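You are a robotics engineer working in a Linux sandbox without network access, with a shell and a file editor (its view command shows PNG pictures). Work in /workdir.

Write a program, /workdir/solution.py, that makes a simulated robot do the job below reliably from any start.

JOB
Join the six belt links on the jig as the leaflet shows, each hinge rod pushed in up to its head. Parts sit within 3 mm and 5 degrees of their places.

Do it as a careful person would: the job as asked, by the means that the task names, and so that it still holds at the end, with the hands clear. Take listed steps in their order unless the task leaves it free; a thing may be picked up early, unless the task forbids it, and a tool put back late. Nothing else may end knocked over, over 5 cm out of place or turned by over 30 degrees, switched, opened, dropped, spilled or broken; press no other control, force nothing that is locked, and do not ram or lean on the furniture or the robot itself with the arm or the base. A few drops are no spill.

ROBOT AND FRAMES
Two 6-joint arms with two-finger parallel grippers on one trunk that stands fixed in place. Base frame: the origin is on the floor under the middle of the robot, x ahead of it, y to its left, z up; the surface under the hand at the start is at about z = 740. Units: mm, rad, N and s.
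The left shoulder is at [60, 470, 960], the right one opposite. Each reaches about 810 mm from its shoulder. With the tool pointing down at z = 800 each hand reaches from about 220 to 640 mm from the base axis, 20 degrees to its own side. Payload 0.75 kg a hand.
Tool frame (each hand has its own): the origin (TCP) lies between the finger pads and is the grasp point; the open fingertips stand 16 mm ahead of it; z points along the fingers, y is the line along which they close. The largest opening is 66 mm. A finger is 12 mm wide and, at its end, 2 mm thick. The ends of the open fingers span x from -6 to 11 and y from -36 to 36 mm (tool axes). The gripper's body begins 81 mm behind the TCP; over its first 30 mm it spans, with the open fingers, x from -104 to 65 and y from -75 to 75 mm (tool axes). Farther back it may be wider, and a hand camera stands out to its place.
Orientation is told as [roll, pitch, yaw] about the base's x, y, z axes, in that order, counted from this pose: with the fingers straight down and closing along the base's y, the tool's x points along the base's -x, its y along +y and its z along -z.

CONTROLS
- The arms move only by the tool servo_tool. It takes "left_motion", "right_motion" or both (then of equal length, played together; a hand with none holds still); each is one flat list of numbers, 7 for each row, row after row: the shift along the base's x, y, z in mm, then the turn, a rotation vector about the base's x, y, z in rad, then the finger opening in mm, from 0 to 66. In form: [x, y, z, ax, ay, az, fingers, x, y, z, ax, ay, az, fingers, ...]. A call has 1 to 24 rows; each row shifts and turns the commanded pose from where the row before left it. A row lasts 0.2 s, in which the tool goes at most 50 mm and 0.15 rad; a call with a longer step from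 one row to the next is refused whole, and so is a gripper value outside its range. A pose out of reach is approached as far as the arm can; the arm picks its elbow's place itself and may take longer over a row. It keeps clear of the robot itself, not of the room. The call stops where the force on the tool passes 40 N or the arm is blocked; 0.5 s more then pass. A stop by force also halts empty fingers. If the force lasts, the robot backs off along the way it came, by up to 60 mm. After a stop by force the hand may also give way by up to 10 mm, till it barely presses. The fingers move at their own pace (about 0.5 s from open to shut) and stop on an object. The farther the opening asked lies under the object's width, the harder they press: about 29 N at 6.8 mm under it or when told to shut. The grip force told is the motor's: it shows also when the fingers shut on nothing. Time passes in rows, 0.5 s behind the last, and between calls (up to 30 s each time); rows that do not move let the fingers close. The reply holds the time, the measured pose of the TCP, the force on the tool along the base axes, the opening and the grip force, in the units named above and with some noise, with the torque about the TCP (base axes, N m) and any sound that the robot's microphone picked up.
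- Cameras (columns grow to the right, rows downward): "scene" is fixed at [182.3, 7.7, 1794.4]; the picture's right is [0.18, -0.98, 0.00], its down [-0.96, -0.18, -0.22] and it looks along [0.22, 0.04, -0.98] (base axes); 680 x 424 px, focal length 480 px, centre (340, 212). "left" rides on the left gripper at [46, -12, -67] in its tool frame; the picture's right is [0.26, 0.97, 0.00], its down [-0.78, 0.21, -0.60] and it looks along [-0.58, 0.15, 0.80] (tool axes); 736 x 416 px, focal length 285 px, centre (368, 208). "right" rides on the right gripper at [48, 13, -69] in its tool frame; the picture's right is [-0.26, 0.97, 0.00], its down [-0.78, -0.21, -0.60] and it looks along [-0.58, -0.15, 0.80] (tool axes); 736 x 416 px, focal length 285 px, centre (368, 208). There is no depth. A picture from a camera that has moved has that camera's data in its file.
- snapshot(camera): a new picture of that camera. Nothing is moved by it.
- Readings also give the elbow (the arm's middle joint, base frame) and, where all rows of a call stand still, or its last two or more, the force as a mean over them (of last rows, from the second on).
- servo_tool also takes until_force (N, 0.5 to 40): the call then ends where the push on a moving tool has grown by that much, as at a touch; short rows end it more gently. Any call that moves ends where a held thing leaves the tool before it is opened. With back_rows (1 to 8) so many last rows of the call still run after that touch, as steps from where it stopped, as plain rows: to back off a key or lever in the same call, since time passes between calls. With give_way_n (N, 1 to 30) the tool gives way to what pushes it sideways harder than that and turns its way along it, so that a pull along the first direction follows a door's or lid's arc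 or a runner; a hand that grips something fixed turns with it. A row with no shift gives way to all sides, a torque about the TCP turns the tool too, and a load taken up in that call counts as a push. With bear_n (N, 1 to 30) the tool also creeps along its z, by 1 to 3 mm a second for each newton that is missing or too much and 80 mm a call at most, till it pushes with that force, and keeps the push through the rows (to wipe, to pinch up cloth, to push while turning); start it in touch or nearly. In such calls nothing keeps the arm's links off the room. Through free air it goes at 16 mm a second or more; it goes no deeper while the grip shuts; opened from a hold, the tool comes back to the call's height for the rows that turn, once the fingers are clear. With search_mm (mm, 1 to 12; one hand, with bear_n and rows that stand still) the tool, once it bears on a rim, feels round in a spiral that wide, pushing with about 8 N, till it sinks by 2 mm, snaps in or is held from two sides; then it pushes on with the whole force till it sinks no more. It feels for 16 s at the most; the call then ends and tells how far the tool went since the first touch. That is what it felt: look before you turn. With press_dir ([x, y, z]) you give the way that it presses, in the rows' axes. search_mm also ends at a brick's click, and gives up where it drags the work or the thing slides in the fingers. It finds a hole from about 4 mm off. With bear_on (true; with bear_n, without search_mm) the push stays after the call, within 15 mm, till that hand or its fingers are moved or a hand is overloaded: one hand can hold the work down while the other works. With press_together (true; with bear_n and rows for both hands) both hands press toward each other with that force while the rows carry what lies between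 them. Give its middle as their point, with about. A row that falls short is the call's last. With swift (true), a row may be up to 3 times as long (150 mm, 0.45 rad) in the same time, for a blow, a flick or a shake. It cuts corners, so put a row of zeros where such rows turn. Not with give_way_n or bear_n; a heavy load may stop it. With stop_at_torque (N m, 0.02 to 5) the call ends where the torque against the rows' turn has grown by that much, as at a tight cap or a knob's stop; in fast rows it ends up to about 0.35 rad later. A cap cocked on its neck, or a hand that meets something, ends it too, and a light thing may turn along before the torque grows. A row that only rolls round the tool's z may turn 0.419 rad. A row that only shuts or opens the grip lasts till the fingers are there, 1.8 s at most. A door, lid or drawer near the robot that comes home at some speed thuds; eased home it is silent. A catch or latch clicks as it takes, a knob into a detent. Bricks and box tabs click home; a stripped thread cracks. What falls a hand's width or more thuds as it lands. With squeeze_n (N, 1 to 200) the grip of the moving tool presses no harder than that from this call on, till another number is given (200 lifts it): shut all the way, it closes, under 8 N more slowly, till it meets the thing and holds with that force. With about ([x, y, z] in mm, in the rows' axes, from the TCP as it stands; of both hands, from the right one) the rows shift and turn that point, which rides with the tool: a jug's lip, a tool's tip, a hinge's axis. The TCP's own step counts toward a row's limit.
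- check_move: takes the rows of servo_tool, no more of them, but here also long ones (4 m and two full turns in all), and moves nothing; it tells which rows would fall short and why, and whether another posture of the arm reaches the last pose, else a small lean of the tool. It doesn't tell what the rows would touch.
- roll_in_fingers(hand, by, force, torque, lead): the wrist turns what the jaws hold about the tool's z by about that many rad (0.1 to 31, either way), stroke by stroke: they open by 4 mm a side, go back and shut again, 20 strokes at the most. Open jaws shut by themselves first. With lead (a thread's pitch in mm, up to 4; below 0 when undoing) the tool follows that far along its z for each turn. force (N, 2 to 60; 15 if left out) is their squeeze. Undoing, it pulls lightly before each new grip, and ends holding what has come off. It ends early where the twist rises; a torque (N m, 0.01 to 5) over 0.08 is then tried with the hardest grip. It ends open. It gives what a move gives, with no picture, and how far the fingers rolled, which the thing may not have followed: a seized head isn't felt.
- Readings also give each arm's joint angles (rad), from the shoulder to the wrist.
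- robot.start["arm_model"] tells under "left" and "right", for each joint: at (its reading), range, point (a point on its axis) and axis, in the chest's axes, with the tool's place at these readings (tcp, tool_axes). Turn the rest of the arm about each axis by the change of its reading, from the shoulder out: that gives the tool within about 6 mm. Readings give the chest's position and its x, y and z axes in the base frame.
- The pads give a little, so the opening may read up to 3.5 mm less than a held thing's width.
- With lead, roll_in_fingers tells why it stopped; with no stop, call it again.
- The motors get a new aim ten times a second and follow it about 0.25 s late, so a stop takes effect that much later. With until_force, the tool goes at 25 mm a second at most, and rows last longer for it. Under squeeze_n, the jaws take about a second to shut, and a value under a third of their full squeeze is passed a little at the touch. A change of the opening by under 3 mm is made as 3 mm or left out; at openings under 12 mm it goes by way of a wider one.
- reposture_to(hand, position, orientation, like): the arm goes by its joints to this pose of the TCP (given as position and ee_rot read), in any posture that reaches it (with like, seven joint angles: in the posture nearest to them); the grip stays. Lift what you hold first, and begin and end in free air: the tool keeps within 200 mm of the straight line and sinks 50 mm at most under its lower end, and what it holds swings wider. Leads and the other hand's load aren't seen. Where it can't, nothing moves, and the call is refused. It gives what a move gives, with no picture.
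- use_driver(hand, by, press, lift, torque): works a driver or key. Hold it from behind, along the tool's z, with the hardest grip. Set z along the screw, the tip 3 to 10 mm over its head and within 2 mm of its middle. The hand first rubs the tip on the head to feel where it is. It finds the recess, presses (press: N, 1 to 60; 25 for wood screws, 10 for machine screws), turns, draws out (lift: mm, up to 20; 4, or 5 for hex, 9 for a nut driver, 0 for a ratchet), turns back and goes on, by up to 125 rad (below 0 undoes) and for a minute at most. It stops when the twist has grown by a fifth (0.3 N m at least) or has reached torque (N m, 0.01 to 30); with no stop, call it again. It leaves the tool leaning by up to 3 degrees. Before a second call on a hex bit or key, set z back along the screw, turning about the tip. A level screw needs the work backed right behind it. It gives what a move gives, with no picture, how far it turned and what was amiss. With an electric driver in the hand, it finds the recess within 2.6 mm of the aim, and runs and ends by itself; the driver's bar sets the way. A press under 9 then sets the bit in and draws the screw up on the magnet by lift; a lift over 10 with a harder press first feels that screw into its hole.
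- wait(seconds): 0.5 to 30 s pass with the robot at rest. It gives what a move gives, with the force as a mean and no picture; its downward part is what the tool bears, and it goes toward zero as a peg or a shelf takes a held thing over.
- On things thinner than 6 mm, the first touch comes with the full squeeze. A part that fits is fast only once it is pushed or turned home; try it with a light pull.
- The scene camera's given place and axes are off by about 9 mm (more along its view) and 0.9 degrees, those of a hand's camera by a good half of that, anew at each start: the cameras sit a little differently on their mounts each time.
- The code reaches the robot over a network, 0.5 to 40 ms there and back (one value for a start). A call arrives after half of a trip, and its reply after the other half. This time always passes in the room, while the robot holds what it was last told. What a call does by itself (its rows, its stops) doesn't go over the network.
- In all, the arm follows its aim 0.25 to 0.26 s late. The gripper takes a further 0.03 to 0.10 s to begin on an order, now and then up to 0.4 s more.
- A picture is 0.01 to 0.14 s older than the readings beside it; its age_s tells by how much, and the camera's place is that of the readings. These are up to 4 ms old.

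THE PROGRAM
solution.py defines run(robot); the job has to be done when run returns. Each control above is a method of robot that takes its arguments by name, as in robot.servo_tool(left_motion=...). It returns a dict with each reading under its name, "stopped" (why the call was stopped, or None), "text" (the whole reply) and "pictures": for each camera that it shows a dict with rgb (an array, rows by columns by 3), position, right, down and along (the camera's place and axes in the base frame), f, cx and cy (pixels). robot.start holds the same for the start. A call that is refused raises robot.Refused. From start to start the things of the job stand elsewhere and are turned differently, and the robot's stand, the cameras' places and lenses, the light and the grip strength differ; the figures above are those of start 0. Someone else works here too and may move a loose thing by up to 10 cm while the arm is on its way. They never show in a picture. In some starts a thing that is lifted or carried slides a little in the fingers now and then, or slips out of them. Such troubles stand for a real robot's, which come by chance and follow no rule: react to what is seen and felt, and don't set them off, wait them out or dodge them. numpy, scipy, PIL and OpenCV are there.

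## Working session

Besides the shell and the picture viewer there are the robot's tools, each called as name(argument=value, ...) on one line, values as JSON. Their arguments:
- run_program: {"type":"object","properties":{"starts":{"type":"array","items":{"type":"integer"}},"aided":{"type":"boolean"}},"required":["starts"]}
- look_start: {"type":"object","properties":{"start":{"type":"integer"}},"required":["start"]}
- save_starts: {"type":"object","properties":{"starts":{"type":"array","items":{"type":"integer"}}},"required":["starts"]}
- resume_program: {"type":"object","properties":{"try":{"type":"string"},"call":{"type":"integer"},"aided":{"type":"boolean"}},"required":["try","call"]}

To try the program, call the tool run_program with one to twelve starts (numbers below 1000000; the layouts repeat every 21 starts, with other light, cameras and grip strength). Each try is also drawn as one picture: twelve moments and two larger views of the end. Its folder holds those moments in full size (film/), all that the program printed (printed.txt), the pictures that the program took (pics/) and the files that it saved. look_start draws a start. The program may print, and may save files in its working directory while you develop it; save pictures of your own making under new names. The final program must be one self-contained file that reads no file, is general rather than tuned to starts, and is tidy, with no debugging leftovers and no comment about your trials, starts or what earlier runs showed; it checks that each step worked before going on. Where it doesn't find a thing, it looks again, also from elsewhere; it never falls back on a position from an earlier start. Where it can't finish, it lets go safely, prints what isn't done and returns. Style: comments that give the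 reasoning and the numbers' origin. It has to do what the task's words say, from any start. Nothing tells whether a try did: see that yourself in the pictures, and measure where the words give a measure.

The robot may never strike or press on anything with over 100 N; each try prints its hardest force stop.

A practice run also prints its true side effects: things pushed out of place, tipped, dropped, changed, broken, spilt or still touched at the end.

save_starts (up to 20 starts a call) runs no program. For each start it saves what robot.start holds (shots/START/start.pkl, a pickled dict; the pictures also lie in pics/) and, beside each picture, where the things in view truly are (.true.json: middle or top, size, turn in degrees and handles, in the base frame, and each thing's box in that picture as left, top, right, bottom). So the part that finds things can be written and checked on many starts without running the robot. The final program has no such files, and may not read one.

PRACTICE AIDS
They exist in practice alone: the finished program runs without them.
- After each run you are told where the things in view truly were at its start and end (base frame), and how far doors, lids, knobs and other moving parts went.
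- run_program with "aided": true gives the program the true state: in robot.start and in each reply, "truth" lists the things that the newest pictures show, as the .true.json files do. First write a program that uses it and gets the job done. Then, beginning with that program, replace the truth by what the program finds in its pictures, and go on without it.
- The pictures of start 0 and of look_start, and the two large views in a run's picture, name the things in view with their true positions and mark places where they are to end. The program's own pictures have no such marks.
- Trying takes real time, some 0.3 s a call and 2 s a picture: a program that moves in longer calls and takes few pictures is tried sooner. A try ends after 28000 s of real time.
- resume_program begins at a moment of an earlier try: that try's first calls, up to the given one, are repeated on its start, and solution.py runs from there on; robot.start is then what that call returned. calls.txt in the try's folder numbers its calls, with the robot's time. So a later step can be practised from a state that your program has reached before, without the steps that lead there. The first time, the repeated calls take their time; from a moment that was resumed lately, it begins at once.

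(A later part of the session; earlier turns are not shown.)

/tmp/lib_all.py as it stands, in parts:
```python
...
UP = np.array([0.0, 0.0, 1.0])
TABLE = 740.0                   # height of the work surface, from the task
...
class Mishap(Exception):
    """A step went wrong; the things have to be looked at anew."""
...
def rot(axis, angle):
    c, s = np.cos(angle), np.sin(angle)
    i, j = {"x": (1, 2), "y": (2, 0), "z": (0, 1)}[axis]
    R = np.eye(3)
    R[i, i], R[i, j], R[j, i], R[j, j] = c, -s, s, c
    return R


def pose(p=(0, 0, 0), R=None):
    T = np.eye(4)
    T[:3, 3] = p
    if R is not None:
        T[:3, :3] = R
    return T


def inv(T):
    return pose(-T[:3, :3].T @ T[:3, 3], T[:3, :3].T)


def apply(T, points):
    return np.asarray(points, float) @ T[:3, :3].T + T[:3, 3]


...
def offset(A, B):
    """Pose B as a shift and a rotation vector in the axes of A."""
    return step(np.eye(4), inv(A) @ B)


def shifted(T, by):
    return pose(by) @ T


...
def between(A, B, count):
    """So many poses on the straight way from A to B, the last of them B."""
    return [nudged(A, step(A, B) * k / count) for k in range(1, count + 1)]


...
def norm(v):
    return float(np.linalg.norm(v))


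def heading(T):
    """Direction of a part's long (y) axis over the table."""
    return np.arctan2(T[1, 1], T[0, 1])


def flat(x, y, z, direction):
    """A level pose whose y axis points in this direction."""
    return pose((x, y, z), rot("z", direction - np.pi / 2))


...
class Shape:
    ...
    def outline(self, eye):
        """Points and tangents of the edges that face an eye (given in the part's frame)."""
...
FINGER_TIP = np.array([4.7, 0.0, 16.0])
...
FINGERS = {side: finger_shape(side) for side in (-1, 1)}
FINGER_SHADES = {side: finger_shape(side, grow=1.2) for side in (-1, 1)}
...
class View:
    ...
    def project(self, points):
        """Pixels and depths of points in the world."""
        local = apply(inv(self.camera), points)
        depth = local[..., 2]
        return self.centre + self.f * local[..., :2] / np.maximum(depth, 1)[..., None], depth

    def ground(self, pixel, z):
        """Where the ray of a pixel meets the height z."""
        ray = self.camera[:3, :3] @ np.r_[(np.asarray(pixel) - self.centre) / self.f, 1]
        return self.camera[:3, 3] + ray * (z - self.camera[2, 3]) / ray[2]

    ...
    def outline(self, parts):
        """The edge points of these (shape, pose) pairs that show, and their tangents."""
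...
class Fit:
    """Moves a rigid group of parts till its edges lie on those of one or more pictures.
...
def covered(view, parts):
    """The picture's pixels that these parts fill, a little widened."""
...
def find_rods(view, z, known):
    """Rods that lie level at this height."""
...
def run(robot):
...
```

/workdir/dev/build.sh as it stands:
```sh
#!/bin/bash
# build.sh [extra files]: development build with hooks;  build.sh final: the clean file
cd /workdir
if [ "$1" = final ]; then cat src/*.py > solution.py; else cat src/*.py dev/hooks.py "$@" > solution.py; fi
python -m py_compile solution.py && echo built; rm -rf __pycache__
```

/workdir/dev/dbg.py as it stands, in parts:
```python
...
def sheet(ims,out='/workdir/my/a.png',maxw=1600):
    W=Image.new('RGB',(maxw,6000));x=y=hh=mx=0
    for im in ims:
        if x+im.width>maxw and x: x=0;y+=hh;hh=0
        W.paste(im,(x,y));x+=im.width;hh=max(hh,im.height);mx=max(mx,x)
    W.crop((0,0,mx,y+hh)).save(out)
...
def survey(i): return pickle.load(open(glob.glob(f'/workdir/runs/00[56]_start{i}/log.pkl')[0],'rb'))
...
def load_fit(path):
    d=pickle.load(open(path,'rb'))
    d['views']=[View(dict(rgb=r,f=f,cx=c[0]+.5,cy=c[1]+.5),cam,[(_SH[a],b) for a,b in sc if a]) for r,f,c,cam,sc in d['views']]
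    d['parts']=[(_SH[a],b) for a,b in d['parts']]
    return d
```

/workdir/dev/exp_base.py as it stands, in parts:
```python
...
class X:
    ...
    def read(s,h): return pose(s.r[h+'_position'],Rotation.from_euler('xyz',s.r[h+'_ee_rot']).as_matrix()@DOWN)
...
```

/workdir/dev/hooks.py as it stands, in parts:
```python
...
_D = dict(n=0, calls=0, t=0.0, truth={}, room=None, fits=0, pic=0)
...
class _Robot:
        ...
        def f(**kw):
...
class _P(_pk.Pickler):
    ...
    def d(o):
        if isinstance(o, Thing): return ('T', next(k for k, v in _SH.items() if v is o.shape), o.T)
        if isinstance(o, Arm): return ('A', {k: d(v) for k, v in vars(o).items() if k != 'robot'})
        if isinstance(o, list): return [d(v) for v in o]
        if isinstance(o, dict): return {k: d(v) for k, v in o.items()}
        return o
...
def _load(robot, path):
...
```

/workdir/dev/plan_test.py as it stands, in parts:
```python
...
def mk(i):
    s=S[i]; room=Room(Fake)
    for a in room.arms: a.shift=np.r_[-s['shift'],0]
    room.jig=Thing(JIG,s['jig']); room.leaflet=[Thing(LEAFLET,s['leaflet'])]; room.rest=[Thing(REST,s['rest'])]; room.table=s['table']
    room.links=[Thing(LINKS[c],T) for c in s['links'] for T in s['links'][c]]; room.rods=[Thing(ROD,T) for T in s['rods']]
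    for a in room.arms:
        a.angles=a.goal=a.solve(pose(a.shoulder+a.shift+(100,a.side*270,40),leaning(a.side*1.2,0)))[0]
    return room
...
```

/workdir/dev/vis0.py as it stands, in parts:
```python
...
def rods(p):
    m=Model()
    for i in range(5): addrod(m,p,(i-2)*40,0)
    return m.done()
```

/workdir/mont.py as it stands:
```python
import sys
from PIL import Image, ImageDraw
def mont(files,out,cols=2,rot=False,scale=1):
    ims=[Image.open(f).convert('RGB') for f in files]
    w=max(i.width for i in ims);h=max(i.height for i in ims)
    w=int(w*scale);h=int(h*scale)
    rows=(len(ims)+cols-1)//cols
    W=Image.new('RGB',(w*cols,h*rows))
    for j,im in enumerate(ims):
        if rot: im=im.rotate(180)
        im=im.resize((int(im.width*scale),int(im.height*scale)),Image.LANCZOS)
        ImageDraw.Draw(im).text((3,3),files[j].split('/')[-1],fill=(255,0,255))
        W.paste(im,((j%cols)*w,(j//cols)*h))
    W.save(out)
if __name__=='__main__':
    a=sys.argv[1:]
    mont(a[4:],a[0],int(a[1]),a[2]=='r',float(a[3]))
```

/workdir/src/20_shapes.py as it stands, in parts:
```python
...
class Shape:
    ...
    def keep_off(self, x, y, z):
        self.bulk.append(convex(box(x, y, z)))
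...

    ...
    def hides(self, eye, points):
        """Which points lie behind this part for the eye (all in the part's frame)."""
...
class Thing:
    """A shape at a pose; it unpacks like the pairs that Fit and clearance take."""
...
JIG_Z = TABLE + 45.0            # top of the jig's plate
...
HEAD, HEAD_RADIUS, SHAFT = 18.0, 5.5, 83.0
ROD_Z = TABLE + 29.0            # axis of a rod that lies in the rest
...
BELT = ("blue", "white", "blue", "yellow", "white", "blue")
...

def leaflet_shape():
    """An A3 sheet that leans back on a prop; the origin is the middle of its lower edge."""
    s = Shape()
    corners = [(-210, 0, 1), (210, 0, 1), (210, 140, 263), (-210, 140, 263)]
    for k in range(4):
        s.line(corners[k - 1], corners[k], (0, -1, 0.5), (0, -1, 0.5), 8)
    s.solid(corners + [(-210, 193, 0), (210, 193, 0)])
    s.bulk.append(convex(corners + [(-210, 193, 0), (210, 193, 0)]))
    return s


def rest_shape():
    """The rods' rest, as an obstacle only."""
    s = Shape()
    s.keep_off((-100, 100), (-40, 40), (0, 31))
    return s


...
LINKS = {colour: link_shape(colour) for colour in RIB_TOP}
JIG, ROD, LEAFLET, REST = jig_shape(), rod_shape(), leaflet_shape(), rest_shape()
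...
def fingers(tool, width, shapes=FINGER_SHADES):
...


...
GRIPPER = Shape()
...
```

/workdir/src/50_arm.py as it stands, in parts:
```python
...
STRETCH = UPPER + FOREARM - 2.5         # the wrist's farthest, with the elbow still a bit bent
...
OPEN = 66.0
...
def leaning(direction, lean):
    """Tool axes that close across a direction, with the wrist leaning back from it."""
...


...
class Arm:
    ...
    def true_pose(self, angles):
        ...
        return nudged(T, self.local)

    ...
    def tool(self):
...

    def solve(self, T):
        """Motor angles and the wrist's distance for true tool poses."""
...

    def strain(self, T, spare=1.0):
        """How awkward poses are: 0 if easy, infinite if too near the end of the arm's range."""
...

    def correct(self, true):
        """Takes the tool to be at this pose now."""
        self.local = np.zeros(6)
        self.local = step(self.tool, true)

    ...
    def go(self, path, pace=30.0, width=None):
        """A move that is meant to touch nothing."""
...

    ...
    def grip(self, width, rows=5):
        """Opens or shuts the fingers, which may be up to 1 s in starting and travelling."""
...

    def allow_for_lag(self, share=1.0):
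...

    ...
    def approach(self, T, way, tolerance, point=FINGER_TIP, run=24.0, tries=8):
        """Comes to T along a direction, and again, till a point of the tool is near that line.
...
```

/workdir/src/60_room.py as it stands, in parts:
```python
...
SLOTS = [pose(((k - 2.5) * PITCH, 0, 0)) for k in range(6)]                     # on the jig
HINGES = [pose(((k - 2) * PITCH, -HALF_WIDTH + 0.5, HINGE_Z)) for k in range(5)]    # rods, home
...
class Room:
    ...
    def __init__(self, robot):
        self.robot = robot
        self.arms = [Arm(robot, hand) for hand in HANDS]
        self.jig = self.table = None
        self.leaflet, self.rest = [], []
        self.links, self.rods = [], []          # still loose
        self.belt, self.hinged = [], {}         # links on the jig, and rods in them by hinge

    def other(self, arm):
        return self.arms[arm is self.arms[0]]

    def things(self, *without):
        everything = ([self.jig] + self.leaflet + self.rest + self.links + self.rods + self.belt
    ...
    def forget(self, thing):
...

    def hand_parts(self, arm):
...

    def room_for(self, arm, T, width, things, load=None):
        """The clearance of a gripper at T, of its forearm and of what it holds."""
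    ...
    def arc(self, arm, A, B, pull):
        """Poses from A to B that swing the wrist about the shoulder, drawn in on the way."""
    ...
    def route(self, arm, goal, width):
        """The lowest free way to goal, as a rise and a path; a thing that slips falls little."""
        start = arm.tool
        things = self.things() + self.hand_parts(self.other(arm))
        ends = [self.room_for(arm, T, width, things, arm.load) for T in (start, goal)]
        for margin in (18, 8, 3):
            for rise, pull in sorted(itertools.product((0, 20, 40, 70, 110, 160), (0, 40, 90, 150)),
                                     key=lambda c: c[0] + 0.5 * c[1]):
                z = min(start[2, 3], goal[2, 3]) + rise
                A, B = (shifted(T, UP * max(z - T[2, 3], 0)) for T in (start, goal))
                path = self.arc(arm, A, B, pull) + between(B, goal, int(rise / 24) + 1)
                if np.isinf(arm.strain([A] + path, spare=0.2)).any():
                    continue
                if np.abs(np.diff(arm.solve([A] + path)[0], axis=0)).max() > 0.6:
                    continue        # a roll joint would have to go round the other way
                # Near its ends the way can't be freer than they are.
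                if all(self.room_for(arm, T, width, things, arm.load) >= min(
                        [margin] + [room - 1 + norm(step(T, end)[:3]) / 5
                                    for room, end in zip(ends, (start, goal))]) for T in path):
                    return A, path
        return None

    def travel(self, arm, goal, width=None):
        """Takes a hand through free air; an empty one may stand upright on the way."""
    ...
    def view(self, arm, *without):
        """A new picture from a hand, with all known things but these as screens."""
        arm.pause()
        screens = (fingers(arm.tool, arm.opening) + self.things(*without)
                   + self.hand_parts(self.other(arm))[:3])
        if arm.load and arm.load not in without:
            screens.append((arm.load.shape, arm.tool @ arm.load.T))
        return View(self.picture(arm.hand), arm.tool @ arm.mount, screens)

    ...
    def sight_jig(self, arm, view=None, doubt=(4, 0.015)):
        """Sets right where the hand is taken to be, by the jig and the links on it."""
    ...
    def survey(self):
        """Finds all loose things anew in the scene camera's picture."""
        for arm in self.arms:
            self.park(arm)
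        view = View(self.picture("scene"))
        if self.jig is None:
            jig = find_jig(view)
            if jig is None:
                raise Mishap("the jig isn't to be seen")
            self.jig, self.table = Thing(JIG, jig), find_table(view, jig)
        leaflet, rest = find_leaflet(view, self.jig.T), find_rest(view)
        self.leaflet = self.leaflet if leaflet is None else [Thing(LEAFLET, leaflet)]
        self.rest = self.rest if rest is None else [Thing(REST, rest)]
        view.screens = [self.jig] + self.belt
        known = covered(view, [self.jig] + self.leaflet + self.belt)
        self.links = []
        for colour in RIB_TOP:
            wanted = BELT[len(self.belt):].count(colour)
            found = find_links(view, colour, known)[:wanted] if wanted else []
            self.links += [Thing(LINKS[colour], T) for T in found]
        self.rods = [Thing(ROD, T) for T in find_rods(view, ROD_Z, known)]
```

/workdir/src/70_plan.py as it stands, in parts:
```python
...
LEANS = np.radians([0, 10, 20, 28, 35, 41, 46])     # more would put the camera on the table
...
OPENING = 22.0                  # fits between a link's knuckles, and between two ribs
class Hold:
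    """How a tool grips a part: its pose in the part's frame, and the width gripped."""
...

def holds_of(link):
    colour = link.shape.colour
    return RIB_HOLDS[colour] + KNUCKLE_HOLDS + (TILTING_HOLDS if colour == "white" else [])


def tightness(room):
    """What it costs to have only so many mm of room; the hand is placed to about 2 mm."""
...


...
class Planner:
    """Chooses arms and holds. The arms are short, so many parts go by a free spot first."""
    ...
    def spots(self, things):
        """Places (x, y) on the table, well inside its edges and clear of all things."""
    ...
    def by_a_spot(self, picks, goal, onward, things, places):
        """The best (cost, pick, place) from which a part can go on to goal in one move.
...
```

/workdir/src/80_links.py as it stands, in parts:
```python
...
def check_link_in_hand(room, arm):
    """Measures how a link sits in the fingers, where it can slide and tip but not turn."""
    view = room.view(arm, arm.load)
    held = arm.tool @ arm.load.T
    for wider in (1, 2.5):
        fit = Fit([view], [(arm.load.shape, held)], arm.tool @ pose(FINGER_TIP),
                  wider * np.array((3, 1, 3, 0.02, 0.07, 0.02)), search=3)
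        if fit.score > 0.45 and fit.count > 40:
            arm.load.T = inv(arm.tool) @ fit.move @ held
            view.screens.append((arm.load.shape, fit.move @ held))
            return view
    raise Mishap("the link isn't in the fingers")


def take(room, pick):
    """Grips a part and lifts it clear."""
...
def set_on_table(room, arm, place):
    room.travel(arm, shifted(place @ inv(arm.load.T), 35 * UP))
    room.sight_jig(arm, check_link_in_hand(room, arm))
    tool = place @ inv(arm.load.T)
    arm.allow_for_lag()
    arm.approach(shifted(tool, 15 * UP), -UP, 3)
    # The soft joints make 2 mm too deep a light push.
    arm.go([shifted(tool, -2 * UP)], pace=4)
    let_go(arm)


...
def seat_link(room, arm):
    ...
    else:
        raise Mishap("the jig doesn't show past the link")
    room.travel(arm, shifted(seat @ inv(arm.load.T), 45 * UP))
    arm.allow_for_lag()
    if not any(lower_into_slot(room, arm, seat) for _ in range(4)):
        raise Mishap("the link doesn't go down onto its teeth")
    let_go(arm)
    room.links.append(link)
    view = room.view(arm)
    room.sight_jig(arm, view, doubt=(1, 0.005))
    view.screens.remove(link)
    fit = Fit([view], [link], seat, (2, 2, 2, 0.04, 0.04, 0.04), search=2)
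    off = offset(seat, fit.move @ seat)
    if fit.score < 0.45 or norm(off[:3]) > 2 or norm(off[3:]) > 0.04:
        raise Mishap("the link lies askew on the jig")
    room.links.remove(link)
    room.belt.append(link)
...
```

```bash
cd /workdir; python - <<'E'
s=open('src/60_room.py').read()
s=s.replace('''                A, B = (shifted(T, UP * max(z - T[2, 3], 0)) for T in (start, goal))
                path = self.arc(arm, A, B, pull) + between(B, goal, int(rise / 24) + 1)
''','''                A, B = (arm.raised(T, z - T[2, 3]) for T in (start, goal))
                path = self.arc(arm, A, B, pull) + between(B, goal, int(rise / 24) + 1)
''')
s=s.replace('''        self.rods = [Thing(ROD, T) for T in find_rods(view, ROD_Z, known)]
''','''        self.rods = []
        for T in find_rods(view, ROD_Z, known):
            middle = apply(T, (0, (SHAFT - HEAD) / 2, 0))
            if not any((np.abs(apply(inv(r.T), middle)[:2]) < (100, 35)).all() for r in self.rest):
                T = lying(*view.ground(view.project(T[:3, 3])[0], TABLE + 5)[:2], heading(T))
            self.rods.append(Thing(ROD, T))
''')
s=s.replace("known = covered(view, [self.jig] + self.leaflet + self.belt)","known = covered(view, [self.jig] + self.leaflet + self.belt + list(self.hinged.values()))")
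open('src/60_room.py','w').write(s)
s=open('src/50_arm.py').read()
s=s.replace('''    def correct(self, true):''','''    def raised(self, T, by):
        """The pose so much higher, and drawn in if the arm would be too short for that."""
        if by <= 0:
            return T
        T = shifted(T, by * UP)
        q, distance = self.solve(T)
        return shifted(T, -max(distance - STRETCH + 6, 0) * rot("z", q[0])[:, 0])

    def correct(self, true):''')
open('src/50_arm.py','w').write(s)
s=open('src/20_shapes.py').read()
s=s.replace('''def leaflet_shape():''','''def lying(x, y, direction):
    """A rod on the table: it rests on its head's shoulder and on the end of its shaft."""
    return flat(x, y, TABLE + HEAD_RADIUS, direction) @ pose(R=rot("x", -2.75 / 76.5))


def leaflet_shape():''')
s=s.replace("s.keep_off((-100, 100), (-40, 40), (0, 31))","s.keep_off((-100, 100), (-32, 32), (0, 31))\n    s.keep_off((-100, 100), (-40, 40), (0, 12))")
open('src/20_shapes.py','w').write(s)
E
cat > src/75_rodplan.py <<'E'
    # ------------------------------------------------------------ rods

    def runs(self, hinge, holds, backs, width):
        """(cost, arm, hold, home) of ways to move along a hinge, from and to so far out.

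        A rod is round, so the tool may be rolled about it, toward its own shoulder.
        """
        things, found = self.room.things(self.room.hinged.get(hinge)), []
        for arm, hold, roll in itertools.product(self.room.arms, holds, (0, 0.25, 0.5, 0.7)):
            home = self.room.jig.T @ HINGES[hinge] @ pose(R=rot("y", -arm.side * roll))
            poses = [home @ pose((0, -back, 0)) @ hold.T for back in backs]
            cost = hold.cost + 1.5 * roll + arm.strain(poses).max()
            if np.isfinite(cost):
                cost += tightness(min(self.room.room_for(arm, T, width, things) for T in poses))
                found.append((cost, arm, hold, home))
        return sorted((f for f in found if np.isfinite(f[0])), key=lambda f: f[0])

    def next_rod_move(self, hinge):
        """(pick, home, place) of the next move; a rod goes to a place if it needs the other arm."""
        room = self.room
        runs = self.runs(hinge, ROD_HOLDS, (SHAFT + 35, SHAFT - THREADED), OPENING)
        picks = [pick for rod in room.rods for pick in self.picks(rod, ROD_HOLDS)]
        moves = [(pick.cost + cost, pick, home, None) for pick in picks
                 for cost, arm, hold, home in runs if arm is pick.arm and hold is pick.hold]
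        if picks and runs and min([m[0] for m in moves], default=np.inf) > 4:
            rod = min(picks, key=lambda pick: pick.cost).thing
            things = room.things(rod)
            places = np.array([lying(*p, heading(room.jig.T) + a) @ pose((0, -30, 0))
                               for p in self.spots(things) for a in np.arange(-3, 4) * 0.4])
            cost, pick, place = self.by_a_spot([p for p in picks if p.thing is rod], runs[0][3],
                                               [run[:3] for run in runs], things, places)
            moves.append((cost + 1, pick, None, place))
        return min(moves, key=lambda m: m[0], default=(0, None, None, None))[1:]

    def lookouts(self, arm, target, busy):
        """Poses from which a hand's camera sees a point past the parts busy, the best first."""
        found, things = [], self.room.things() + busy
        for turn, lean, distance in itertools.product((0.6, 0.9, 1.2, 1.5), (0.3, 0.5, 0.7),
                                                      (160, 190, 220, 260, 300)):
            R = leaning(heading(self.room.jig.T) - arm.side * turn, lean)
            # 0.38 rad off the tool's z, the camera looks just under its own fingertips.
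            eye = target - distance * R @ rot("y", -0.38)[:, 2]
            T = pose(eye - R @ arm.mount[:3, 3], R)
            cost = arm.strain(T, spare=1.5) / 2 + abs(turn - 1.1) + abs(lean - 0.6) + distance / 60
            hidden = any(shape.hides(apply(inv(P), eye), apply(inv(P), [target]))[0]
                         for shape, P in things)
            if np.isfinite(cost) and not hidden and self.room.room_for(arm, T, OPEN, things) > 30:
                found.append((cost, T))
        return [T for _, T in sorted(found, key=lambda f: f[0])]


E
python - <<'E'
s=open('/workdir/src/70_plan.py').read()
s=s.replace('''def holds_of(link):''','''# By the head, with the fingertips 1 mm over the table should the rod lie there.
ROD_HOLDS = [Hold((0, -8, -4.5), np.pi / 2, lean, 2 * HEAD_RADIUS, 0) for lean in LEANS[1:-1]]
# Shut fingers behind the head; leaning by over 20 degrees, they touch it with their very tips.
ROD_PUSHES = [Hold((0, -HEAD - 5 * np.cos(lean), -2 - 10 * np.sin(lean)), np.pi / 2, lean, 0, 0)
              for lean in LEANS[2:]]
THREADED = 50.0                 # so far in, a rod lies in four knuckles and holds by itself


def holds_of(link):''')
s=s.rstrip('\n')+'\n\n'
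open('/workdir/src/70_plan.py','w').write(s)
E
cat > src/85_rods.py <<'E'
# ---------------------------------------------------------------- rods

POINT = np.array([0.0, SHAFT, 0.0])


def post_watcher(room, planner, arm, home, hold):
    """Brings the other hand to where its camera sees the mouth of the hinge and the rod."""
    watcher = room.other(arm)
    poses = [home @ pose((0, -back, 0)) @ hold for back in (SHAFT + 30, 60, 0)]
    busy = [(GRIPPER, T) for T in poses] + fingers(poses[0], OPENING)
    for T in planner.lookouts(watcher, apply(home, (0, -25, 0)), busy)[:3]:
        room.travel(watcher, T, OPEN)
        if room.sight_jig(watcher):
            return
    raise Mishap("the hinge can't be watched")


def check_rod_in_hand(room, arm, doubt):
    """Measures the held rod with both cameras; its own sees it only between the fingers."""
    watcher = room.other(arm)
    views = [room.view(watcher), room.view(arm)]
    for hand, view, doubt_of_hand in ((watcher, views[0], (1, 0.005)), (arm, views[1], doubt)):
        room.sight_jig(hand, view, doubt_of_hand)
    held = arm.tool @ arm.load.T
    for view in views:
        view.screens = [part for part in view.screens if part is not arm.load] + [room.jig] + room.belt
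    views[0].screens += room.hand_parts(arm)[:3]
    fit = Fit(views, [(ROD, held)], held, (0.7, 2.5, 1.5, 0.04, 1e-6, 0.012), search=3)
    if fit.score < 0.45 or fit.count < 30:
        raise Mishap("the rod isn't in the fingers")
    arm.load.T = inv(arm.tool) @ fit.move @ held


def rod_pose(home, arm, back):
    """The tool's pose that puts the held rod on the hinge's axis, so far from home."""
    return home @ pose((0, -back, 0)) @ inv(arm.load.T)


def thread(room, planner, arm, hinge, home):
    way = home[:3, 1]
    post_watcher(room, planner, arm, home, inv(arm.load.T))
    room.travel(arm, rod_pose(home, arm, SHAFT + 30))
    arm.allow_for_lag()
    check_rod_in_hand(room, arm, (4, 0.015))
    for tolerance in (1.5, 0.6):
        arm.approach(rod_pose(home, arm, SHAFT + 5), way, tolerance, apply(arm.load.T, POINT))
        check_rod_in_hand(room, arm, (1, 0.005))
        print("tip", apply(inv(home) @ arm.tool @ arm.load.T, POINT).round(1))
    for back in (SHAFT - 8, SHAFT - 20, SHAFT - 35, SHAFT - 50, 20, 8, 0, -4):
        arm.go([rod_pose(home, arm, back)], pace=3)
        print("in", back, offset(home, arm.tool @ arm.load.T).round(2), arm.force)
        if back in (SHAFT - 8, SHAFT - 50, -4):
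            check_rod_in_hand(room, arm, (1, 0.005))
    arm.grip(OPENING)
    arm.load = None
    room.hinged[hinge] = Thing(ROD, home)
    arm.go([shifted(arm.true_pose(arm.goal), -25 * way + 20 * UP)], pace=8)


def move_a_rod(room, planner):
    hinge = min(k for k in range(5) if k not in room.hinged)
    pick, home, place = planner.next_rod_move(hinge)
    if pick is None:
        raise Mishap("no rod is to be had")
    planner.failed.append(pick.tool)
    take(room, pick)
    planner.failed.pop()
    if place is None:
        thread(room, planner, pick.arm, hinge, home)
    else:
        set_on_table(room, pick.arm, place)


E
python - <<'E'
s=open('/workdir/src/60_room.py').read()
s=s.replace('''        screens = (fingers(arm.tool, arm.opening) + self.things(*without)
                   + self.hand_parts(self.other(arm))[:3])
        if arm.load and arm.load not in without:
            screens.append((arm.load.shape, arm.tool @ arm.load.T))
''','''        screens = (fingers(arm.tool, arm.opening) + self.things(*without)
                   + [Thing(*part) for part in self.hand_parts(self.other(arm))[:3]])
''')
open('/workdir/src/60_room.py','w').write(s)
s=open('/workdir/src/85_rods.py').read()
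s=s.replace('''    for view in views:
        view.screens = [part for part in view.screens if part is not arm.load] + [room.jig] + room.belt
    views[0].screens += room.hand_parts(arm)[:3]
''','''    for view in views:
        view.screens += [room.jig] + room.belt
''').replace("    views = [room.view(watcher), room.view(arm)]\n    for hand, view, doubt_of_hand in ((watcher, views[0], (1, 0.005)), (arm, views[1], doubt)):\n        room.sight_jig(hand, view, doubt_of_hand)\n",
"    own = room.view(arm)\n    room.sight_jig(arm, own, doubt)\n    views = [room.view(watcher), own]\n    room.sight_jig(watcher, views[0], (1, 0.005))\n")
open('/workdir/src/85_rods.py','w').write(s)
s=open('/workdir/src/80_links.py').read()
s=s.replace("view = room.view(arm, arm.load)","view = room.view(arm)")
s=s.replace("    room.sight_jig(arm, check_link_in_hand(room, arm))\n    tool = place","    room.sight_jig(arm, None if arm.load.shape is ROD else check_link_in_hand(room, arm))\n    tool = place")
open('/workdir/src/80_links.py','w').write(s)
E
cat > dev/rodplan_test.py <<'E'
import sys; sys.path.insert(0,'dev')
from plan_test import *
for i in map(int,sys.argv[1:]) if sys.argv[1:] else range(20):
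    room=mk(i); P=Planner(room); t0=time.time(); out=f'{i}:'
    room.jig.T[2,3]=JIG_Z; room.links=[]; room.belt=[Thing(LINKS[c],room.jig.T@S_) for c,S_ in zip(BELT,SLOTS)]
    for a in room.arms: a.mount=pose((47,-12*a.side,-68))
    for n in range(12):
        if len(room.hinged)==5: break
        k=len(room.hinged); p,home,place=P.next_rod_move(k)
        if p is None: out+=' STUCK'; break
        a=p.arm; room.forget(p.thing); out+=f' | {a.hand[0].upper()}{p.cost:.1f} l{np.degrees(np.arccos(-p.tool[2,2])):.0f}'
        if place is None:
            poses=[home@pose((0,-b,0))@p.hold.T for b in (SHAFT+30,60,0)]
            busy=[(GRIPPER,T) for T in poses]+fingers(poses[0],OPENING); tg=apply(home,(0,-25,0))
            L=P.lookouts(room.other(a),tg,busy); pu=P.runs(k,ROD_PUSHES,(50,-5),0)
            out+=f' r{np.degrees(np.arccos(home[2,2])):.0f}'+(f' d{norm((L[0]@room.other(a).mount)[:3,3]-tg):.0f}' if L else ' NOLOOK')+(f' p{pu[0][1].hand[0]}{pu[0][0]:.1f}' if pu else ' NOPUSH')
            room.hinged[k]=Thing(ROD,home)
        else: p.thing.T=place; room.rods.append(p.thing); out+=f' >{(place[:2,3]-room.jig.T[:2,3]).round().astype(int).tolist()}'
    print(out,f'{time.time()-t0:.0f}s',flush=True)
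E
export OMP_NUM_THREADS=1 OPENBLAS_NUM_THREADS=1
(timeout 550 python dev/rodplan_test.py 0 1 2 3 4 5 6 7 8 9 > /tmp/p1.txt 2>&1 &) ; timeout 550 python dev/rodplan_test.py 10 11 12 13 14 15 16 17 18 19 > /tmp/p2.txt 2>&1; sleep 20; cat /tmp/p1.txt /tmp/p2.txt
```

```text
0: | R0.3 l41 r40 d190 pl0.0 | R0.2 l35 r29 d220 pl0.0 | R0.2 l28 r14 d220 pl0.0 | R0.2 l35 r0 d260 pl0.0 | R0.8 l28 r0 d260 pr0.0 2s
1: | R0.2 l35 r14 d220 pl0.0 | R0.4 l28 r0 d260 pl0.0 | R0.7 l28 r0 d260 pr0.0 | R1.2 l28 r0 d260 pr0.0 | R1.6 l28 r0 d260 pr0.0 3s
2: | R0.0 l28 r14 d220 pl0.0 | R0.3 l35 r0 d260 pl0.0 | R0.1 l20 r0 d260 pl0.0 | R0.4 l28 r0 d260 pl0.0 | R0.8 l28 r0 d260 pr0.0 3s
3: | R0.8 l41 r14 d220 pl0.0 | R0.8 l10 r14 d220 pl0.0 | R1.5 l10 r0 d260 pr0.0 | R2.1 l10 r0 d260 pr0.0 | R2.5 l10 r0 d260 pr0.0 1s
4: | R0.8 l41 r40 d190 pl0.0 | R0.4 l10 r29 d220 pl0.0 | R0.4 l10 r14 d220 pl0.0 | R0.5 l10 r0 d260 pl0.0 | R0.5 l10 r0 d260 pl0.0 2s
5: STUCK 1s
6: | L0.1 l20 r0 d260 pl0.1 | R0.3 l41 r40 d190 pl0.0 | R0.4 l35 r29 d220 pl0.0 | R0.7 l35 r14 d220 pl0.0 | R1.2 l41 r0 d260 pl0.0 3s
7: | R0.3 l41 r0 d260 pl0.0 | R0.3 l41 r0 d260 pr0.0 | R1.1 l35 r0 d260 pr0.0 | R1.4 l10 r0 d260 pr0.0 | R1.8 l10 r0 d260 pr0.0 1s
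8: | R0.6 l41 r29 d220 pl0.0 | R1.2 l10 r14 d220 pl0.0 | R1.5 l10 r14 d220 pl0.0 | R1.5 l10 r0 d260 pr0.0 | R1.7 l10 r0 d260 pr0.0 1s
9: | L1.0 l41 r0 d260 pl0.4 | L0.8 l20 r0 d260 pl0.1 | R0.7 l41 r40 d220 pl0.0 | R0.2 l20 r29 d220 pl0.0 | R0.5 l20 r14 d220 pl0.0 2s
10: STUCK 1s
11: | R0.3 l41 r40 d190 pl0.0 | R0.2 l35 r14 d220 pl0.0 | R0.3 l35 r0 d260 pl0.0 | R0.4 l28 r0 d260 pl0.0 | R1.6 l28 r0 d260 pl0.0 4s
12: | R0.3 l41 r40 d190 pl0.0 | R0.2 l28 r29 d220 pl0.0 | R0.5 l28 r14 d220 pl0.0 | R1.3 l28 r0 d260 pl0.0 | R2.0 l28 r0 d260 pr0.0 3s
13: | R0.2 l35 r14 d220 pl0.0 | R0.2 l35 r0 d260 pl0.0 | R0.2 l35 r0 d260 pr0.0 | R0.8 l28 r0 d260 pr0.0 | R1.4 l28 r0 d260 pr0.0 3s
14: | R0.3 l41 r40 d190 pl0.0 | R0.2 l35 r29 d220 pl0.0 | R0.5 l41 r0 d260 pl0.0 | R0.9 l35 r0 d260 pl0.0 | R0.8 l41 r0 d260 pr0.0 3s
15: | R0.5 l41 r29 d220 pl0.0 | R0.8 l41 r14 d220 pl0.0 | R1.0 l20 r14 d220 pl0.0 | R1.1 l20 r0 d260 pr0.0 | R1.3 l10 r0 d260 pr0.0 2s
16: | R0.2 l35 r14 d220 pl0.0 | R0.2 l35 r0 d260 pl0.0 | R0.3 l41 r0 d260 pr0.0 | R0.4 l35 r0 d260 pr0.0 | R0.7 l28 r0 d260 pr0.0 2s
17: STUCK 2s
18: | R0.0 l28 r29 d190 pl0.0 | R0.6 l28 r14 d220 pl0.0 | R0.7 l20 r14 d220 pl0.0 | R1.3 l20 r0 d260 pr0.0 | R1.4 l10 r0 d260 pr0.0 3s
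19: | R0.5 l41 r29 d220 pl0.0 | R1.0 l41 r0 d260 pl0.0 | R1.0 l41 r0 d260 pl0.0 | R1.3 l41 r0 d260 pr0.0 STUCK 2s
```

```bash
cd /workdir; cat > dev/resume_rods.py <<'E'
def dev_run(robot):
    import glob
    path = max(glob.glob('/workdir/runs/%s/state_*.pkl' % TRY), key=lambda p: int(p.split('_')[-1][:-4])) if STATE is None else '/workdir/runs/%s/state_%d.pkl' % (TRY, STATE)
    room = _load(robot, path); planner = Planner(room); _D['room'] = room
    for k in range(COUNT):
        room.survey()
        move_a_rod(room, planner)
    room.survey()
E
echo "TRY, STATE, COUNT = '012_start0', None, 2" > /tmp/cfg.py; dev/build.sh /tmp/cfg.py dev/resume_rods.py; tail -3 runs/012_start0/calls.txt
```

```text
built
366 797.1 s servo_tool
367 800.8 s servo_tool
368 800.8 s snapshot
```

resume_program(try="012_start0", call=368)

```text
start 0: the program ran to its end; ended at 1045 s after 136 calls; force stops 0; side effects: none; picture: runs/013_start0/film.png
truly, at the start (base frame, mm): blue belt link middle [590.0, 338.0, 754.0], turned -174.0 degrees; white flight link middle [424.0, 423.0, 765.0], turned 11.0 degrees; blue belt link middle [384.0, 58.0, 754.0], turned -138.0 degrees; yellow marker link middle [331.0, 224.0, 754.0], turned -14.0 degrees; white flight link middle [559.0, 129.0, 765.0], turned -48.0 degrees; blue belt link middle [486.0, 294.0, 754.0], turned -145.0 degrees; hinge rod middle [415.0, -193.0, 769.0], turned -103.0 degrees; hinge rod middle [406.0, -232.0, 769.0], turned -103.0 degrees; hinge rod middle [396.0, -271.0, 769.0], turned -103.0 degrees; hinge rod middle [387.0, -310.0, 769.0], turned -103.0 degrees; hinge rod middle [378.0, -349.0, 769.0], turned -103.0 degrees; notched rod rest middle [406.0, -273.0, 755.0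], turned -103.0 degrees
truly, at the end (base frame, mm): blue belt link middle [480.0, -65.0, 799.0], turned 90.0 degrees; white flight link middle [480.0, 135.0, 810.0], turned -90.0 degrees; blue belt link middle [480.0, 85.0, 799.0], turned -90.0 degrees; yellow marker link middle [480.0, 35.0, 799.0], turned -90.0 degrees; white flight link middle [480.0, -15.0, 810.0], turned 90.0 degrees; blue belt link middle [480.0, 185.0, 799.0], turned 90.0 degrees; hinge rod middle [414.0, -193.0, 769.0], turned -103.0 degrees; hinge rod middle [471.0, 110.0, 791.0], turned -90.0 degrees; hinge rod middle [471.0, 160.0, 791.0], turned -90.0 degrees; hinge rod middle [387.0, -309.0, 769.0], turned -103.0 degrees; hinge rod middle [378.0, -348.0, 769.0], turned -103.0 degrees
tip [-0.5 -3.8  0.1]
tip [-1.1 -5.4 -0. ]
in 75.0 [  0.  -75.7   0.   -0.    0.    0. ] [-2.4 -7.8  3. ]
in 63.0 [ -0.5 -63.1  -0.4  -0.    0.    0. ] [-2.5 -8.7  3.8]
in 48.0 [ -0.3 -48.3  -0.7   0.    0.    0. ] [-3.  -7.5  2.9]
in 33.0 [ -0.4 -33.5  -0.5   0.    0.    0. ] [-3.1 -8.7  4.5]
in 20 [ -0.4 -18.7  -0.4   0.    0.    0. ] [-3.5 -9.1  3.6]
in 8 [-0.1 -7.9 -0.2  0.   0.   0. ] [ -3.2 -10.    2.8]
in 0 [0.3 0.4 0.1 0.  0.  0. ] [-4.5 -9.5  3. ]
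in -4 [-0.2  0.4 -1.  -0.  -0.   0. ] [ -9.7 -17.6   6.4]
tip [-0.4 -4.9 -0.6]
tip [-0.8 -4.8  0.9]
in 75.0 [ -0.6 -74.5  -0.    0.    0.    0. ] [-2.6 -8.   2.8]
in 63.0 [ -1.  -62.4  -0.   -0.    0.    0. ] [-3.8 -8.2  1.5]
in 48.0 [ -0.7 -49.   -0.2  -0.    0.    0. ] [-3.6 -8.6  2.9]
in 33.0 [ -0.7 -32.6  -0.1  -0.    0.    0. ] [-5.2 -9.1  2. ]
in 20 [ -0.5 -18.9   0.   -0.    0.   -0. ] [ -3.9 -10.7   1.5]
in 8 [-0.1 -8.3 -0.1 -0.   0.   0. ] [ -5.7 -10.3   2.6]
in 0 [-0.1  0.1 -0.3  0.   0.  -0. ] [ -5.3 -10.4   1.9]
in -4 [-0.1  0.8 -0.7 -0.  -0.   0. ] [-10.3 -16.2   4.7]
```

```bash
cd /workdir; sed -n '/TAKE/,/SURVEY/p' runs/013_start0/log.txt | grep -v learn | head -32 | cut -c1-140; cd runs/013_start0; n=$(grep -m2 check_rod log.txt | tail -1 | sed 's/.*fit\([0-9]*\) .*/\1/'); m=$(grep -m5 check_rod log.txt | tail -1 | sed 's/.*fit\([0-9]*\) .*/\1/'); cd ../..; python mont.py my/a.png 2 n 0.55 runs/013_start0/f001a.jpg runs/013_start0/f$(printf %03d $n)a.jpg runs/013_start0/f$(printf %03d $n)b.jpg runs/013_start0/f$(printf %03d $m)a.jpg
```

```text
[1|0] TAKE orange right cost 0.3 at [ 378.3 -279.   769. ] lean 41 tip [ 0.  -8.  -1.2] w 22.0 slide [0. 0. 0.] way [-0. -0. -1.]
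[6|820]     fit1 look_closely sc 0.81 n 116 mv [-7.5  1.1  0.8][-0.5 -0.   0.9] sd [0.2 1.5 1.3][0.5 1.1 0.2]
[7|822]     approach right ok=True n=1 miss [0.6 1.3 0. ] turn [ 0.3 -0.3  0.2] lag [ -8.3   8.2 -15.7  14.9  -5.  -10.2] F [-1.1 -1.2  2.2]
[9|823]     fit2 look_closely sc 0.79 n 118 mv [-0.5 -1.9  0.3][ 0.1  0.  -0.2] sd [0.1 0.9 0.5][0.3 1.1 0.1]
[10|826]     approach right ok=True n=1 miss [-0.2 -1.  -0.9] turn [-0.3  0.3 -0.1] lag [ -8.3   8.2 -15.7  14.9  -5.  -10.2] F [0.7 1.4 2.1
[13|830]     grip right 0 -> 9.5 miss before [1.4 1.4 0.2] F [-2.9 -3.2  1.8]
[18|843]     fit3 sight_jig sc 0.73 n 1352 mv [-0.7  0.8  1.3][ 0.  -0.1  0.2] sd [0.1 0.1 0.2][0.1 0.  0.1]
[23|852]     fit4 sight_jig sc 0.66 n 407 mv [-4.1 -4.6 -2.8][ 0.  -0.2  0.1] sd [0.9 0.7 0.8][0.2 0.2 0.2]
[25|853]     fit5 sight_jig sc 0.72 n 1350 mv [0.  0.2 0. ][-0. -0. -0.] sd [0.1 0.1 0.2][0.1 0.  0.1]
[25|853]     fit6 check_rod_in_hand sc 0.89 n 146 mv [-0.3  6.4 -0. ][ 1.4 -0.   0.1] sd [0.2 0.2 0.1][0.1 0.  0.4]
[27|858]     approach right ok=True n=2 miss [-1.3  0.  -0.4] turn [0.1 0.2 0.4] lag [ -3.3  -3.8 -23.8  29.6  -4.  -32.7] F [-1.8 -7.9  3.7
[29|859]     fit7 sight_jig sc 0.67 n 333 mv [ 1.2  0.2 -0.4][ 0.2 -0.1 -0.1] sd [0.4 0.4 0.5][0.2 0.1 0.1]
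[31|860]     fit8 sight_jig sc 0.73 n 1350 mv [-0.3 -0.1  0. ][-0.  0. -0.] sd [0.1 0.1 0.2][0.1 0.  0.1]
[31|860]     fit9 check_rod_in_hand sc 0.89 n 143 mv [ 0.1 -1.2 -0.5][ 0.1 -0.   0.2] sd [0.2 0.2 0.1][0.1 0.  0.4]
[33|865]     approach right ok=True n=2 miss [ 0.4 -0.3 -0.2] turn [-0.   0.1 -0.2] lag [ -3.9  -5.  -21.4  25.   -6.7 -28.6] F [-3.2 -7.6  
[35|866]     fit10 sight_jig sc 0.69 n 328 mv [ 0.8  0.2 -0.2][ 0.  -0.1  0. ] sd [0.4 0.4 0.5][0.2 0.1 0.1]
[37|868]     fit11 sight_jig sc 0.72 n 1350 mv [ 0.  -0.  -0.1][-0.  0. -0.] sd [0.1 0.1 0.2][0.1 0.  0.1]
[37|868]     fit12 check_rod_in_hand sc 0.89 n 145 mv [ 0.2 -0.8 -0.1][ 0.1 -0.   0.1] sd [0.2 0.2 0.1][0.1 0.  0.4]
[40|870]     fit13 sight_jig sc 0.69 n 328 mv [ 0.5  0.2 -0.1][ 0.  -0.1  0. ] sd [0.4 0.4 0.5][0.2 0.2 0.1]
[42|872]     fit14 sight_jig sc 0.72 n 1349 mv [-0.  -0.1  0. ][-0.  0.  0.] sd [0.1 0.1 0.2][0.1 0.  0.1]
[42|872]     fit15 check_rod_in_hand sc 0.93 n 133 mv [ 0.1 -0.4 -0.2][0.1 0.  0. ] sd [0.2 0.2 0.1][0.1 0.  0.3]
[47|878]     fit16 sight_jig sc 0.67 n 286 mv [ 0.8 -0.4  0.2][ 0.1 -0.   0. ] sd [0.3 0.2 0.3][0.1 0.2 0.1]
[49|879]     fit17 sight_jig sc 0.73 n 1350 mv [0.1 0.4 0.1][ 0.1 -0.   0.1] sd [0.1 0.1 0.2][0.1 0.  0.1]
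[49|879]     fit18 check_rod_in_hand sc 0.91 n 80 mv [ 0.3 -0.4 -0.1][ 0.3  0.  -0.1] sd [0.2 0.2 0.1][0.3 0.  0.4]
[55|885]     fit19 sight_jig sc 0.69 n 286 mv [ 0.3 -0.3  0.1][-0.  -0.2 -0.1] sd [0.2 0.1 0.2][0.1 0.1 0.1]
[57|886]     fit20 sight_jig sc 0.73 n 1053 mv [0.7 0.4 0.1][-0.  -0.   0.1] sd [0.1 0.2 0.2][0.1 0.  0.1]
[57|886]     fit21 check_rod_in_hand sc 0.73 n 38 mv [ 0.  -0.5  0.4][ 0.4  0.  -0.1] sd [0.3 0.2 0.2][1.2 0.  0.7]
[58|889]     grip right 22.0 -> 21.5 miss before [ 3.6 -0.8  0.7] F [ 0.   2.8 -1. ]
[66|918] SURVEY belt 6 hinged [0] links [] rods 4
[66|918] TAKE orange right cost 0.3 at [ 387.2 -240.1  769. ] lean 28 tip [ 0.  -8.  -2.2] w 22.0 slide [0. 0. 0.] way [-0. -0. -1.]
[71|936]     fit22 look_closely sc 0.77 n 113 mv [-6.   2.9  0.6][-0.5 -0.   0.8] sd [0.1 1.  1.3][0.5 1.1 0.2]
[72|939]     approach right ok=True n=1 miss [-1.5  0.3 -1.6] turn [-0.2 -0.1  0.1] lag [-10.3   7.3 -17.2  22.8  -6.3 -22.4] F [0.3 1.9 2.1
```

View /workdir/my/a.png

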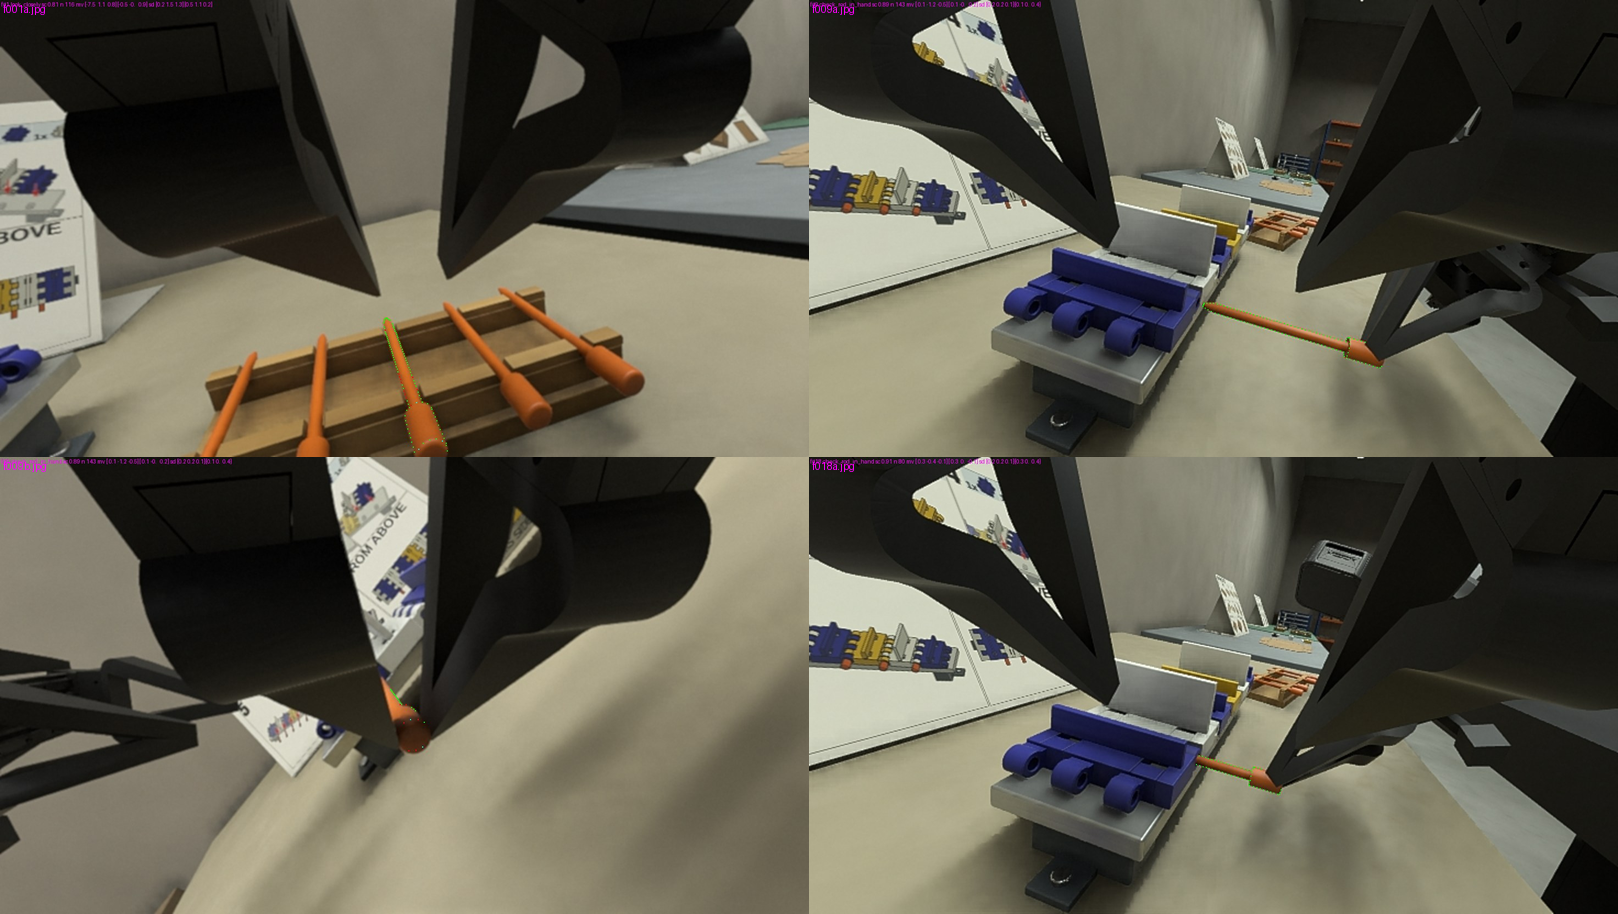

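```bash
cd /workdir; python - <<'E'
import sys; sys.path.insert(0,'dev')
from dbg import *
ims=[]
for n in (9,21,30):
    d=load_fit(f'runs/013_start0/f{n:03d}.pkl')
    if d['who']!='check_rod_in_hand': print(n,d['who']); continue
    rod=d['move']@d['parts'][0][1]; v=d['views'][0]
    fs=[(FINGERS[-1 if s is FINGER_SHADES[-1] else 1],T) for s,T in v.screens if s in FINGER_SHADES.values()][2:]
    print(n,[apply(inv(rod)@T,FINGER_TIP) for s,T in fs])
    for v in d['views']:
        c=v.project(apply(rod,(0,-9,0)))[0].astype(int); a=c-(45,40)
        im=Image.fromarray((255*(v.rgb[max(a[1],0):a[1]+80,a[0]:a[0]+90]/255)**.6).astype('u1')).resize((450,400),Image.BICUBIC); dr=ImageDraw.Draw(im)
        v.screens=[]
        for parts,col in (([(ROD,rod)],'lime'),(fs,'cyan')):
            for p in (v.project(v.outline(parts)[0])[0]-a+.5)*5: dr.rectangle([p[0]-1,p[1]-1,p[0],p[1]],fill=col)
        ims.append(im.rotate(180))
sheet(ims,maxw=1400)
E
```

```text
9 [array([  4.82, -13.26,  -0.39]), array([ -4.68, -13.21,  -0.39])]
21 [array([  4.27, -11.24,  -0.16]), array([ -5.23, -11.2 ,  -0.16])]
30 [array([ 4.66, -9.35, -2.69]), array([-4.84, -9.37, -2.69])]
```

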